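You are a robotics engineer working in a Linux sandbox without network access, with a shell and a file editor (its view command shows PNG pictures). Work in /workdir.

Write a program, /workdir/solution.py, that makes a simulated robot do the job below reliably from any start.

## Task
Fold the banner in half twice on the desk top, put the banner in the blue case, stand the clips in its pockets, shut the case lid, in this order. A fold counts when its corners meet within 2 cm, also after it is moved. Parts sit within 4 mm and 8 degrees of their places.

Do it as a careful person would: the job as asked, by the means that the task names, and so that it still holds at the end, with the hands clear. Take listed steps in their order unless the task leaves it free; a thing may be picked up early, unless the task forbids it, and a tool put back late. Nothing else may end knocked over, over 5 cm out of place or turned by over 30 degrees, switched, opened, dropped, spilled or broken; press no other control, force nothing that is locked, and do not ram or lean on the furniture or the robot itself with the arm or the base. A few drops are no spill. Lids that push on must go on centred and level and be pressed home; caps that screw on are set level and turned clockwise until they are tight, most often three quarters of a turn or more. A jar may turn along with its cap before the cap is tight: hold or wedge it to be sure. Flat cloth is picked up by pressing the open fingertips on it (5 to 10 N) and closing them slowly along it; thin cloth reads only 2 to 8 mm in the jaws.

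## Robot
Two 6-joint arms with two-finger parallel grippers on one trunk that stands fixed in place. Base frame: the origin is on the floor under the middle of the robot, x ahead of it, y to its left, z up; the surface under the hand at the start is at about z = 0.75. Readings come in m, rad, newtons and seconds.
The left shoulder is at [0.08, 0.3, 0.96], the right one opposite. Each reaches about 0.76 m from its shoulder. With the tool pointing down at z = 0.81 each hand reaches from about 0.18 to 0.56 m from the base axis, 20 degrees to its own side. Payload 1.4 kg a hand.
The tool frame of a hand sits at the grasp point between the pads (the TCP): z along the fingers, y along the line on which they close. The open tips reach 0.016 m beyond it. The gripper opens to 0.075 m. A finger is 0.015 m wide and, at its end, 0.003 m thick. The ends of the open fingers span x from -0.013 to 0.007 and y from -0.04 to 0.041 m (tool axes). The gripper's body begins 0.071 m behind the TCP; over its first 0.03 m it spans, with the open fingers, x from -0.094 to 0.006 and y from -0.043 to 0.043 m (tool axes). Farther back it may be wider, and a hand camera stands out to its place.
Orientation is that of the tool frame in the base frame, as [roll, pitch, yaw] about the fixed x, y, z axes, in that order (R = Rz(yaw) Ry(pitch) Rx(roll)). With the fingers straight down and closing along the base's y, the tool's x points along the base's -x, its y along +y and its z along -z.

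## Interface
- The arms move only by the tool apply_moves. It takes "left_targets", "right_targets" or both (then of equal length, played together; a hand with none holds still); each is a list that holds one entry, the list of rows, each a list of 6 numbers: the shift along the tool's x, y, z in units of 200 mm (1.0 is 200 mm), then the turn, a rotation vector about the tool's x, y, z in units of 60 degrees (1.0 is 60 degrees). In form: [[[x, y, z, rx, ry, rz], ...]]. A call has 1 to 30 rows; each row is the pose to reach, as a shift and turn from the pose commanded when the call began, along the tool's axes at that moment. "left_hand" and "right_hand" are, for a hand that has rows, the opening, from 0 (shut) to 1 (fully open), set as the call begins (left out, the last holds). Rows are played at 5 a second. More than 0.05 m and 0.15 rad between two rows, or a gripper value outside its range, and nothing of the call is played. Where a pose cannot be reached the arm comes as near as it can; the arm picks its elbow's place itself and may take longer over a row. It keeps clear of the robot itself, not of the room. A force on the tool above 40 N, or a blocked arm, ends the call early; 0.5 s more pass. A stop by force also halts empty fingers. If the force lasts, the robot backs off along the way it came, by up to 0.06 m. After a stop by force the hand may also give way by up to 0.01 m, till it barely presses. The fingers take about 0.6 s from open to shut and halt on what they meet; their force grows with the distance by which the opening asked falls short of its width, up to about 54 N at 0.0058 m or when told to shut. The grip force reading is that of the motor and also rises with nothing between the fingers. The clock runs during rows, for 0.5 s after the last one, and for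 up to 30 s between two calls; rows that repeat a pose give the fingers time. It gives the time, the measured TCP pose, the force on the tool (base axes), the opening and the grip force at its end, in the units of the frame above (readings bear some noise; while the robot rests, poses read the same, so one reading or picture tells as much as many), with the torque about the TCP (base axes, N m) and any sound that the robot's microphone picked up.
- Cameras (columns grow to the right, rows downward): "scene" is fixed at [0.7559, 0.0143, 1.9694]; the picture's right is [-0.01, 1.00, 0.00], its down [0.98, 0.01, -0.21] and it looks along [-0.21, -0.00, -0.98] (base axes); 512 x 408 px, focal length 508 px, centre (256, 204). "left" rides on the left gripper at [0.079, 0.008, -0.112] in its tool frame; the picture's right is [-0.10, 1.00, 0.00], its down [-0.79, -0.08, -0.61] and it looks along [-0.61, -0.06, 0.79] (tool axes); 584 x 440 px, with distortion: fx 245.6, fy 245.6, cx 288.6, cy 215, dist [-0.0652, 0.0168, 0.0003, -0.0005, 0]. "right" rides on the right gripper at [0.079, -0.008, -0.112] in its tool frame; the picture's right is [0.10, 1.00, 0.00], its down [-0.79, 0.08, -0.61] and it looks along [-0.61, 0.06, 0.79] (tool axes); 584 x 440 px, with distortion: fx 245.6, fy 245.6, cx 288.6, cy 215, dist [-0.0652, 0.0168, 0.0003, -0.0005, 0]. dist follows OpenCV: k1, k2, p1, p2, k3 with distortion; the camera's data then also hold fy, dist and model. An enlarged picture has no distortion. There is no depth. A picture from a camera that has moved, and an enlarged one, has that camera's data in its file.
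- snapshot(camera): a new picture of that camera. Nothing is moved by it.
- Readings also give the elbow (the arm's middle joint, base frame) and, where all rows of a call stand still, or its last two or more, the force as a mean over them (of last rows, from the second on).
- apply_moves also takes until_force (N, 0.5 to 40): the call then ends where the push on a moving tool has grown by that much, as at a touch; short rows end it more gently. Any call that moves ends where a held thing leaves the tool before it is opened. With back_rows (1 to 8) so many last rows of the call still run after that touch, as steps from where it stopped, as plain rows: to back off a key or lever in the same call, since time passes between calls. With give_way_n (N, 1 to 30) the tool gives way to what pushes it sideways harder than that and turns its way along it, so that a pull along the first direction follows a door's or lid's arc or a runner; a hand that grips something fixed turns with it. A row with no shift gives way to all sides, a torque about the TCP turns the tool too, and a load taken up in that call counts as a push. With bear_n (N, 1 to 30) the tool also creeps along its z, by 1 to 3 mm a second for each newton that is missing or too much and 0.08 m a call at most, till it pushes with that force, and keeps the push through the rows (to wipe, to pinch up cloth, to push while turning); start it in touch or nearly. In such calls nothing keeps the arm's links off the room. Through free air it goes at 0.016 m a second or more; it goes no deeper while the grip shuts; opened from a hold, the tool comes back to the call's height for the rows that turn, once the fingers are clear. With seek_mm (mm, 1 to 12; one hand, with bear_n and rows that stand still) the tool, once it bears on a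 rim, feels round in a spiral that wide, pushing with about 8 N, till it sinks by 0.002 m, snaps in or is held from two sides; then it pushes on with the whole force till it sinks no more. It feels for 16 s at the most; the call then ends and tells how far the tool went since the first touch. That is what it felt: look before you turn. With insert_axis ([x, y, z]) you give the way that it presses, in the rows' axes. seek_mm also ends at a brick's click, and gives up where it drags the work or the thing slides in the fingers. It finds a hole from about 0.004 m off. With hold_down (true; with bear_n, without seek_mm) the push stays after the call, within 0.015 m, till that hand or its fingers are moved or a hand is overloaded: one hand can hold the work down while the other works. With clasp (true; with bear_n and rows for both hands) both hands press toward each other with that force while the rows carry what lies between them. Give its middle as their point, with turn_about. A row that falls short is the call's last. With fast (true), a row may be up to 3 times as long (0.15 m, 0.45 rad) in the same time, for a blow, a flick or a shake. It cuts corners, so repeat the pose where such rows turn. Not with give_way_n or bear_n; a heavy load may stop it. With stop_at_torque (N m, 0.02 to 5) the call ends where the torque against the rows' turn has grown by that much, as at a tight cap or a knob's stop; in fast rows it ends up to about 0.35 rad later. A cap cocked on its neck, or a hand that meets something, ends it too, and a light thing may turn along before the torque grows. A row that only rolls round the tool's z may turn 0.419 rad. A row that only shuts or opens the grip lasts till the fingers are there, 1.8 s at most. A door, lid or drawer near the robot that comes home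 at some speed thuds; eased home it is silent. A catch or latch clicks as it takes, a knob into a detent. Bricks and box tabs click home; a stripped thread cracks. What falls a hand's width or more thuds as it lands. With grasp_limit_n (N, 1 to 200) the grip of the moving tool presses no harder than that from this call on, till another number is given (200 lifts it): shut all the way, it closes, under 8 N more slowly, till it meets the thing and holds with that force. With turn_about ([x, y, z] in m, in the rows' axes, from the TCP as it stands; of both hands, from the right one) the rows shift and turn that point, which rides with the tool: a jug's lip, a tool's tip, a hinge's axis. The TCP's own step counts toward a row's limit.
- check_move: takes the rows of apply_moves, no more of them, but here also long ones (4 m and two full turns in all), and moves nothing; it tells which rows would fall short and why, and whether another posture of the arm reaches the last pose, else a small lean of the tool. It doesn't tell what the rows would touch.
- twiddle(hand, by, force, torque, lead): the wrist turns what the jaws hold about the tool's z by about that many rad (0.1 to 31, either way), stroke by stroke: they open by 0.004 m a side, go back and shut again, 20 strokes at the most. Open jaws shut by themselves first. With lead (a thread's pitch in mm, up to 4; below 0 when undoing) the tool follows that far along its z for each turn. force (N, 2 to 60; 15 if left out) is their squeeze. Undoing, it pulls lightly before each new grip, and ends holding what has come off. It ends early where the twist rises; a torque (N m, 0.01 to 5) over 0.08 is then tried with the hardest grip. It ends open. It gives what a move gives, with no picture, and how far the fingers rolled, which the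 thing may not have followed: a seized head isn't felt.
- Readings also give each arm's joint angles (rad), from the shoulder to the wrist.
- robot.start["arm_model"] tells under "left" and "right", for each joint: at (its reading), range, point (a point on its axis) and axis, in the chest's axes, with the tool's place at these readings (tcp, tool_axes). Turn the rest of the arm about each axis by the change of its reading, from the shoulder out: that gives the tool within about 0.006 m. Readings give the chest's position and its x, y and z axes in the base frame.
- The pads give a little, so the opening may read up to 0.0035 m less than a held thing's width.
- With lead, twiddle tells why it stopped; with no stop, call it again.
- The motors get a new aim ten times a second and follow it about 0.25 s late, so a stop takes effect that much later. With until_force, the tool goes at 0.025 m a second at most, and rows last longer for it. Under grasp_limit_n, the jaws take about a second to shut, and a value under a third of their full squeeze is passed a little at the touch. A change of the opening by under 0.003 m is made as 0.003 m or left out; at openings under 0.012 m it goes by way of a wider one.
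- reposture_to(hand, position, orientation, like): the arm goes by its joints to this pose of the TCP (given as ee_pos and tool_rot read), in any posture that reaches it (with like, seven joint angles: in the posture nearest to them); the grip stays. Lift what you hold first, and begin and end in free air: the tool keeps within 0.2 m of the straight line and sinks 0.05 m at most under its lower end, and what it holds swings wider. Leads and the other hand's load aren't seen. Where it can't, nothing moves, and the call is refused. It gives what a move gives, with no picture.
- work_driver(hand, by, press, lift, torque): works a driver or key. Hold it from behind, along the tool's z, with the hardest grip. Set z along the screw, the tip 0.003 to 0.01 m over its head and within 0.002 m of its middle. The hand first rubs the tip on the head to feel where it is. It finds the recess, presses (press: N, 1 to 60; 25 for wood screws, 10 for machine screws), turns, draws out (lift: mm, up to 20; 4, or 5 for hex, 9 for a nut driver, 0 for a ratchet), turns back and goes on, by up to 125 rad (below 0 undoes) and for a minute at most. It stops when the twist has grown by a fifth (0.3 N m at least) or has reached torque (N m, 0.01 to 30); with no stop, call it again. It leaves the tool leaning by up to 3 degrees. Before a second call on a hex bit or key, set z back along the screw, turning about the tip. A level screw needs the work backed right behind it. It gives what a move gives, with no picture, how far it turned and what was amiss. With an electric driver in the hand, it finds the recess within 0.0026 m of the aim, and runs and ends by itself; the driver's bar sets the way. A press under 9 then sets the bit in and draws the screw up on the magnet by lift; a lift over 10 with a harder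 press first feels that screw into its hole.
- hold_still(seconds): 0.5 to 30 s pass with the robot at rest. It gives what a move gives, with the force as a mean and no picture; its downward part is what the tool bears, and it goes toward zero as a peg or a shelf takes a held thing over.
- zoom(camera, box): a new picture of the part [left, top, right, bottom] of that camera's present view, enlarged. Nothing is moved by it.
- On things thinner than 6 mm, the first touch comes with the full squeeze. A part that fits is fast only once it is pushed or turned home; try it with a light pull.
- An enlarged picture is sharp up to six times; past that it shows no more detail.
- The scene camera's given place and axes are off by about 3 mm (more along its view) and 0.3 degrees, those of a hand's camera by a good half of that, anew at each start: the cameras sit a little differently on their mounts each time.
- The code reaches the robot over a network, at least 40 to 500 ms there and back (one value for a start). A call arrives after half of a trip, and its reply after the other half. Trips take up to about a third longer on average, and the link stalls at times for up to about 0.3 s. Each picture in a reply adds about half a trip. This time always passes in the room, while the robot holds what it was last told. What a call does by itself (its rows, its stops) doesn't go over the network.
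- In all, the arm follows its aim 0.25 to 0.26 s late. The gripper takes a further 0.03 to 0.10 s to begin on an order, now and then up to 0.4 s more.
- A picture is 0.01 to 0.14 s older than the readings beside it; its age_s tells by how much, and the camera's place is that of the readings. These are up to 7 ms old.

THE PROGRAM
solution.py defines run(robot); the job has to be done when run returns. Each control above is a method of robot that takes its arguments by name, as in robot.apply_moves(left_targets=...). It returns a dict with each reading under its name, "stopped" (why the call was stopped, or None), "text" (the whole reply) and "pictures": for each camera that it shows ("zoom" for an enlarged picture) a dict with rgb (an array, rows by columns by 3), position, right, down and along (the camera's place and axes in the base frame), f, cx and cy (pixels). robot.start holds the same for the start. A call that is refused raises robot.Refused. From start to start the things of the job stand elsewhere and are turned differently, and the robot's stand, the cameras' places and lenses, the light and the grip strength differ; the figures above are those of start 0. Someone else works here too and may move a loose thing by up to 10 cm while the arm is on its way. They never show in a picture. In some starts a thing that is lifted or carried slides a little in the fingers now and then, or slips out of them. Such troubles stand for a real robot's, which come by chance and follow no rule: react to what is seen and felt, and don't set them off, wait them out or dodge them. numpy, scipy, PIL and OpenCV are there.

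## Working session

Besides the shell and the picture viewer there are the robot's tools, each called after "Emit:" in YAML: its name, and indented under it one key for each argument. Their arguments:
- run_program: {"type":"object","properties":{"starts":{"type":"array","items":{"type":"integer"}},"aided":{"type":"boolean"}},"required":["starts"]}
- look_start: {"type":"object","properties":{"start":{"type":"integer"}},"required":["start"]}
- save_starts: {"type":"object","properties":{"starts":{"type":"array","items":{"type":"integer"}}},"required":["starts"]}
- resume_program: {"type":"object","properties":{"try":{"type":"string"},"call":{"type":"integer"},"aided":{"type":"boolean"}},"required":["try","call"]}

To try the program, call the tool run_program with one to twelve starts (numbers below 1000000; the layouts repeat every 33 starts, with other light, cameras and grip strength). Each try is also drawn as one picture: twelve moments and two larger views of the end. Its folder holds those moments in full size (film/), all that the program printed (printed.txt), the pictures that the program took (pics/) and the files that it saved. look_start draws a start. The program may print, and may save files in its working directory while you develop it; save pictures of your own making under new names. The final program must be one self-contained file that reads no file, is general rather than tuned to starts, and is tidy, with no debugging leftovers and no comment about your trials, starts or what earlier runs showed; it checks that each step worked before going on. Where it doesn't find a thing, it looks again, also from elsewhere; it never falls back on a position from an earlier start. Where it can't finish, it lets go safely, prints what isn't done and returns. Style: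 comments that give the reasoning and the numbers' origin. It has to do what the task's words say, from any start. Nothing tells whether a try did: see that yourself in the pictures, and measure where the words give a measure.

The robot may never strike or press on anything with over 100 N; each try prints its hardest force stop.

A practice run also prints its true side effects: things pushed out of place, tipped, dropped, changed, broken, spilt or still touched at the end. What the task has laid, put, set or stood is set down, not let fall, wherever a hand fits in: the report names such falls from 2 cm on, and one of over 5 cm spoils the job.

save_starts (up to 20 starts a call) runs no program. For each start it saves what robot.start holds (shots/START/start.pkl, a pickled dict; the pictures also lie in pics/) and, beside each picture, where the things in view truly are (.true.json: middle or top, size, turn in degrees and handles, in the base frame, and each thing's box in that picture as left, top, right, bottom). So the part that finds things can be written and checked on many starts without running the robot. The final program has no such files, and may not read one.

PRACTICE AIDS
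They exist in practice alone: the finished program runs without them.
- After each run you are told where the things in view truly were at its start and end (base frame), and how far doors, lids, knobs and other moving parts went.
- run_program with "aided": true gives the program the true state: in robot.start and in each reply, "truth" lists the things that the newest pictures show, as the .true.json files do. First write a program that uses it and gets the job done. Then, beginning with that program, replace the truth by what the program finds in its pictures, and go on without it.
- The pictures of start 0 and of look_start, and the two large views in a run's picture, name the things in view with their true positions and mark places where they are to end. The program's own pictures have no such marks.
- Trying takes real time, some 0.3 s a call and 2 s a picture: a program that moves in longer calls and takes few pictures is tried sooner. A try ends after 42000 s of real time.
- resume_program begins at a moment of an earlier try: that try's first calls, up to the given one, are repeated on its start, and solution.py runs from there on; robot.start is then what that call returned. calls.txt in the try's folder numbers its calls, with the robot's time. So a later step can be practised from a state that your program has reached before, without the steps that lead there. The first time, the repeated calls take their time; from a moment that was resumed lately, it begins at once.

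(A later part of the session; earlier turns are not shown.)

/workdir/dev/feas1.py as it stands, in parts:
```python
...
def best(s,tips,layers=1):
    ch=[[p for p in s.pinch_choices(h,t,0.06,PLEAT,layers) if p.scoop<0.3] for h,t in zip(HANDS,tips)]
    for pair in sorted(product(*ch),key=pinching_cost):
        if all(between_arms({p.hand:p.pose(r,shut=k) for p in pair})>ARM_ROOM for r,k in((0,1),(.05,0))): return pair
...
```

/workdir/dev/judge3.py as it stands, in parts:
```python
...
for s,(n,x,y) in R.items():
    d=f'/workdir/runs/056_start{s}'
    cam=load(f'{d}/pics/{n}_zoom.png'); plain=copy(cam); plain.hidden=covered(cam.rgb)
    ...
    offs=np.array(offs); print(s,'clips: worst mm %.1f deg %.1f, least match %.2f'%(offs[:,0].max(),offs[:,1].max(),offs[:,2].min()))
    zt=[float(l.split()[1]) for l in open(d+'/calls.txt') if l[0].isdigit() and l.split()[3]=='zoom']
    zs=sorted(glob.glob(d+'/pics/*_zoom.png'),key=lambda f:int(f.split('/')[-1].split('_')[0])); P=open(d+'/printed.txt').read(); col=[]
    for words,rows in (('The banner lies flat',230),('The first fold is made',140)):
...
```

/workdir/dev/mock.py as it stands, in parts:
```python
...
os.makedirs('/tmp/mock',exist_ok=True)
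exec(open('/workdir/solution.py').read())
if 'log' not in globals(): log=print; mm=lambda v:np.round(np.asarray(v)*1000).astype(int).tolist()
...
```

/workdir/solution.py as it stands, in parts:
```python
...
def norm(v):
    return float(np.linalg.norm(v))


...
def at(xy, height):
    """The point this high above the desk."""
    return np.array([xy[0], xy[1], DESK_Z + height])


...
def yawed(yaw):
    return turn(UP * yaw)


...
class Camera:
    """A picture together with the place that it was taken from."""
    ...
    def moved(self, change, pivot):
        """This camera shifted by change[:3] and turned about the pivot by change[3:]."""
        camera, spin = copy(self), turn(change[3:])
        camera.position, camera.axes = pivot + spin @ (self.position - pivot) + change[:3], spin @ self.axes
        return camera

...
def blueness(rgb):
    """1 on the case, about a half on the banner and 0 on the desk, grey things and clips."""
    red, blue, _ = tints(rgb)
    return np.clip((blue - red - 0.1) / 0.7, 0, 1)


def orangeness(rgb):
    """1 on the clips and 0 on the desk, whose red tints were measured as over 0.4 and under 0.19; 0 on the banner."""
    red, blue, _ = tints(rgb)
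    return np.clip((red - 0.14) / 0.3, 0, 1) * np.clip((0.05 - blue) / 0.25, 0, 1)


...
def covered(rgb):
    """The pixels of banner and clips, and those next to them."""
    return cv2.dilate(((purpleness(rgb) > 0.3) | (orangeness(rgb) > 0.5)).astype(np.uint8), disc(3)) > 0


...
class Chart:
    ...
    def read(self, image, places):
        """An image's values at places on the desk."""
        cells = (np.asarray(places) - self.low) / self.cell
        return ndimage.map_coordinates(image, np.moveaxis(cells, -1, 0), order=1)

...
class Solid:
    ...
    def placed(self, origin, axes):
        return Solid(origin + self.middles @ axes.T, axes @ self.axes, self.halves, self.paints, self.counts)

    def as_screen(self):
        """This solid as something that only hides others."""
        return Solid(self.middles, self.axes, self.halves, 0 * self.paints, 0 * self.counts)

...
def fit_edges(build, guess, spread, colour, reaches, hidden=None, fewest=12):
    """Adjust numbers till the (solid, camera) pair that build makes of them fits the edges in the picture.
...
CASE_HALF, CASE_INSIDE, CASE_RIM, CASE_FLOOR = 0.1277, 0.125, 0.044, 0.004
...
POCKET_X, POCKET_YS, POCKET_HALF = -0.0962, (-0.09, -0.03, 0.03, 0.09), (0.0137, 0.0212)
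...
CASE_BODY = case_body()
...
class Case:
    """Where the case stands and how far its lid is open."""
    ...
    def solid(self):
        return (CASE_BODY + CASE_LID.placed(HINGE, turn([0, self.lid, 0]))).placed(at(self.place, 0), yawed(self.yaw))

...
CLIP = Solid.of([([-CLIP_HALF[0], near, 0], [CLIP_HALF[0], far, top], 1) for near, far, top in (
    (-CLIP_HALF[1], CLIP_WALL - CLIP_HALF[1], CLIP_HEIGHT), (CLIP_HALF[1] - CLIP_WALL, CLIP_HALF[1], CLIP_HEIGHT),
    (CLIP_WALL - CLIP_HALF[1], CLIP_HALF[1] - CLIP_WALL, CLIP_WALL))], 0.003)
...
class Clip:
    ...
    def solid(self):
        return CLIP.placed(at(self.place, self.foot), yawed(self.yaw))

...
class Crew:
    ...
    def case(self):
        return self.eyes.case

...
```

View /workdir/v/G_stages.png

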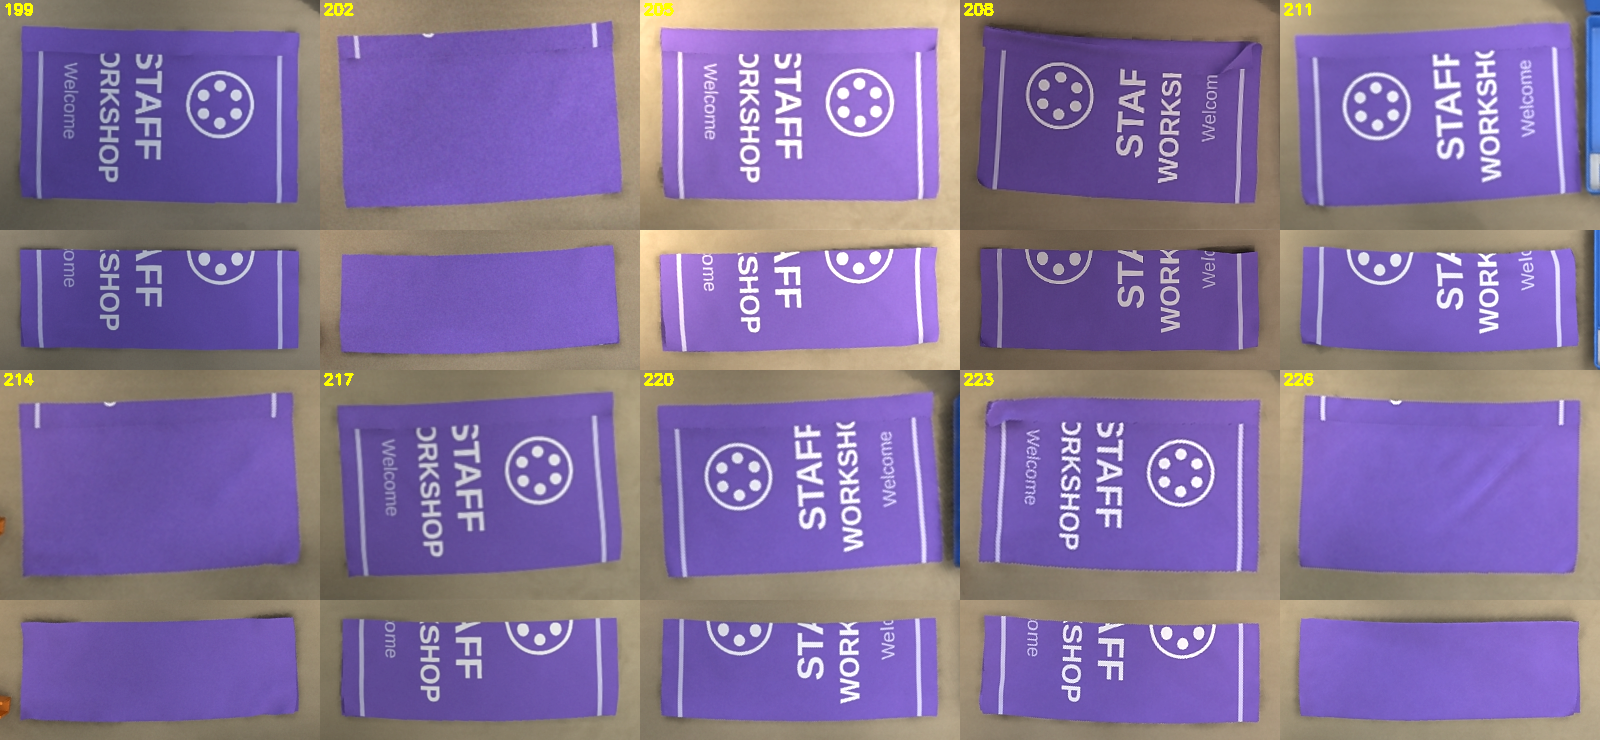

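```bash
cd /workdir; cat > dev/judge4.py <<'EOF'
import json, glob
exec(open('/workdir/solution.py').read())
def load(f):
    p=json.load(open(f[:-4]+'.json')); p['rgb']=cv2.imread(f)[...,::-1].copy(); c=Camera(p); c.hidden=np.zeros(c.rgb.shape[:2],bool); return c
num=lambda f:int(f.split('/')[-1].split('_')[0])
d='/workdir/runs/056_start217'; case=Case(.437,-.316,np.radians(-1)); o,ax=at(case.place,0),yawed(case.yaw); screen=CASE_BODY.placed(o,ax).as_screen(); tiles=[]
fs=[f for f in sorted(glob.glob(d+'/pics/*_right.png'),key=num) if 380<num(f)<509]
for f in fs[3::4]:
    cam=load(f); plain=copy(cam); plain.hidden=covered(cam.rgb); P=cam.position; best=None
    for g in [np.zeros(6)]+[np.append(np.zeros(3),.06*s*a) for a in cam.axes.T for s in(1,-1)]:
        ch,_,m=fit_edges(lambda c:(case.solid(),plain.moved(c,P)),g,[.015]*3+[.08]*3,blueness(cam.rgb),(24,14,8,4,3),plain.hidden)
        if best is None or m>best[1]: best=ch,m
    cam=cam.moved(best[0],P); out=[]
    for k in POCKET_YS:
        off,_,m=fit_edges(lambda v:(CLIP.placed(o+ax@[POCKET_X+v[0],k+v[1],CASE_FLOOR],ax@yawed(np.pi/2+v[2]))+screen,cam),np.zeros(3),[.004,.004,.1],orangeness(cam.rgb),(7,4,3),cam.hidden)
        if m>.3: out.append((k,round(norm(off[:2])*1000,1),round(float(np.degrees(off[2])),1),round(float(m),2)))
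    print(num(f),round(best[1],2),out); tiles.append(cv2.resize(cv2.imread(f),(400,300)))
tiles=(tiles+[np.zeros((300,400,3),np.uint8)]*4)[:4]
for s,t in ((199,604),(208,307),(211,118),(220,142)):
    d=f'/workdir/runs/056_start{s}'; zt=[float(l.split()[1]) for l in open(d+'/calls.txt') if l[0].isdigit() and l.split()[3]=='zoom']
    zs=sorted(glob.glob(d+'/pics/*_zoom.png'),key=num); k=min(i for i,z in enumerate(zt) if z>t-.6)
    im=cv2.resize(cv2.imread(zs[k]),(400,300)); cv2.putText(im,f'{s} {zt[k]}',(3,18),0,.6,(0,255,255),2); tiles.append(im)
cv2.imwrite('/workdir/v/G_more.png',np.clip(np.vstack([np.hstack(tiles[:4]),np.hstack(tiles[4:])])*1.25,0,255).astype(np.uint8))
EOF
timeout 200 python3 dev/judge4.py; python3 dev/final.py; diff solution.py runs/056_start199/solution.py; grep -niE "\b(trial|batch|debug|todo|start [0-9]|earlier run|layout)" solution.py; CLOTH=1 timeout 150 python3 dev/mock.py 1 2>&1 | grep -v MOCK | tail -4
```

```text
410 0.54 [(0.09, 1.0, -0.4, 0.66)]
443 0.7 [(0.03, 1.3, -0.1, 0.9), (0.09, 1.0, -0.2, 0.98)]
475 0.73 [(-0.03, 0.7, -0.4, 0.88), (0.03, 1.0, -0.2, 0.92)]
507 0.85 [(-0.09, 0.4, 0.9, 0.7), (-0.03, 1.4, -0.6, 0.8)]
never used: []
2966 lines; longest 148 ; leftovers: []
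1811c1811
< PATIENCE, WALL_PATIENCE = 3600, 36000
---
> PATIENCE, WALL_PATIENCE = 3600, 8000
  219 s  The first fold is made.
  347 s  The second fold is made.
  366 s  The banner lies in the case, neatly folded: by its outline, the corners are 4 mm apart.
The job is done.
```

View /workdir/v/G_more.png

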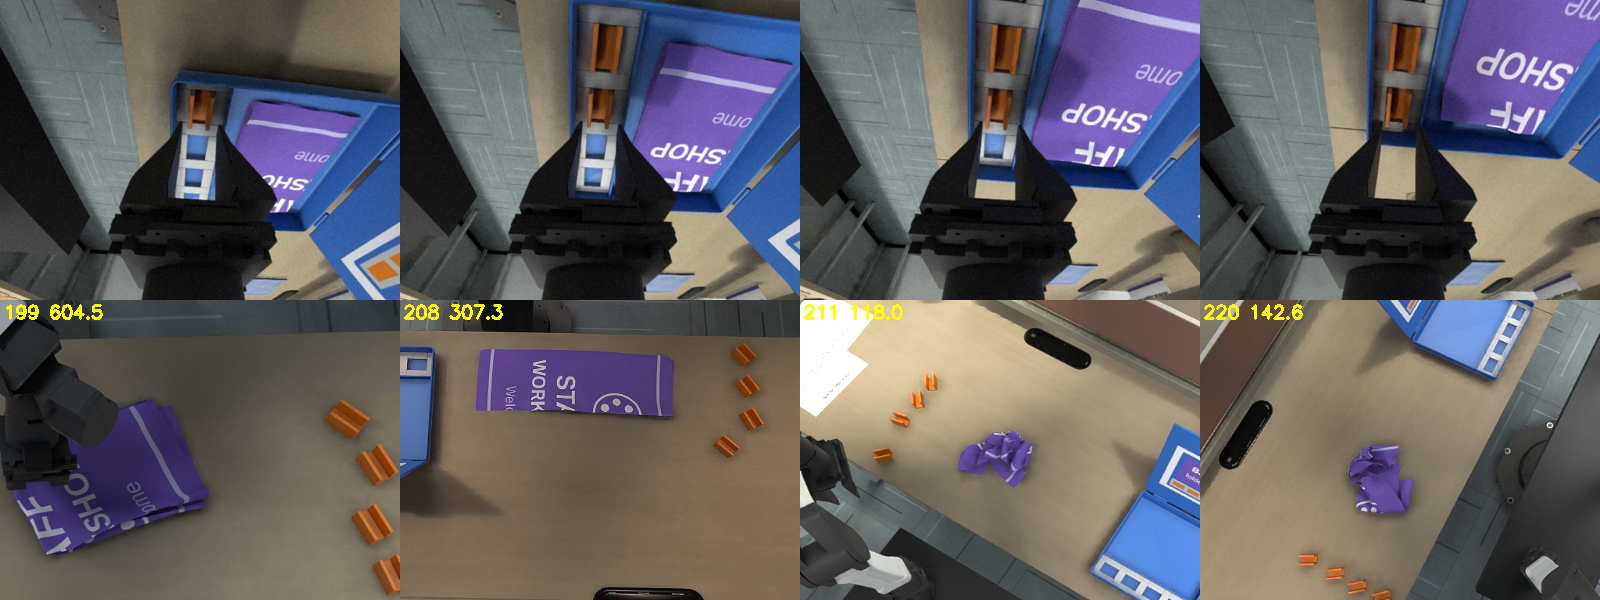

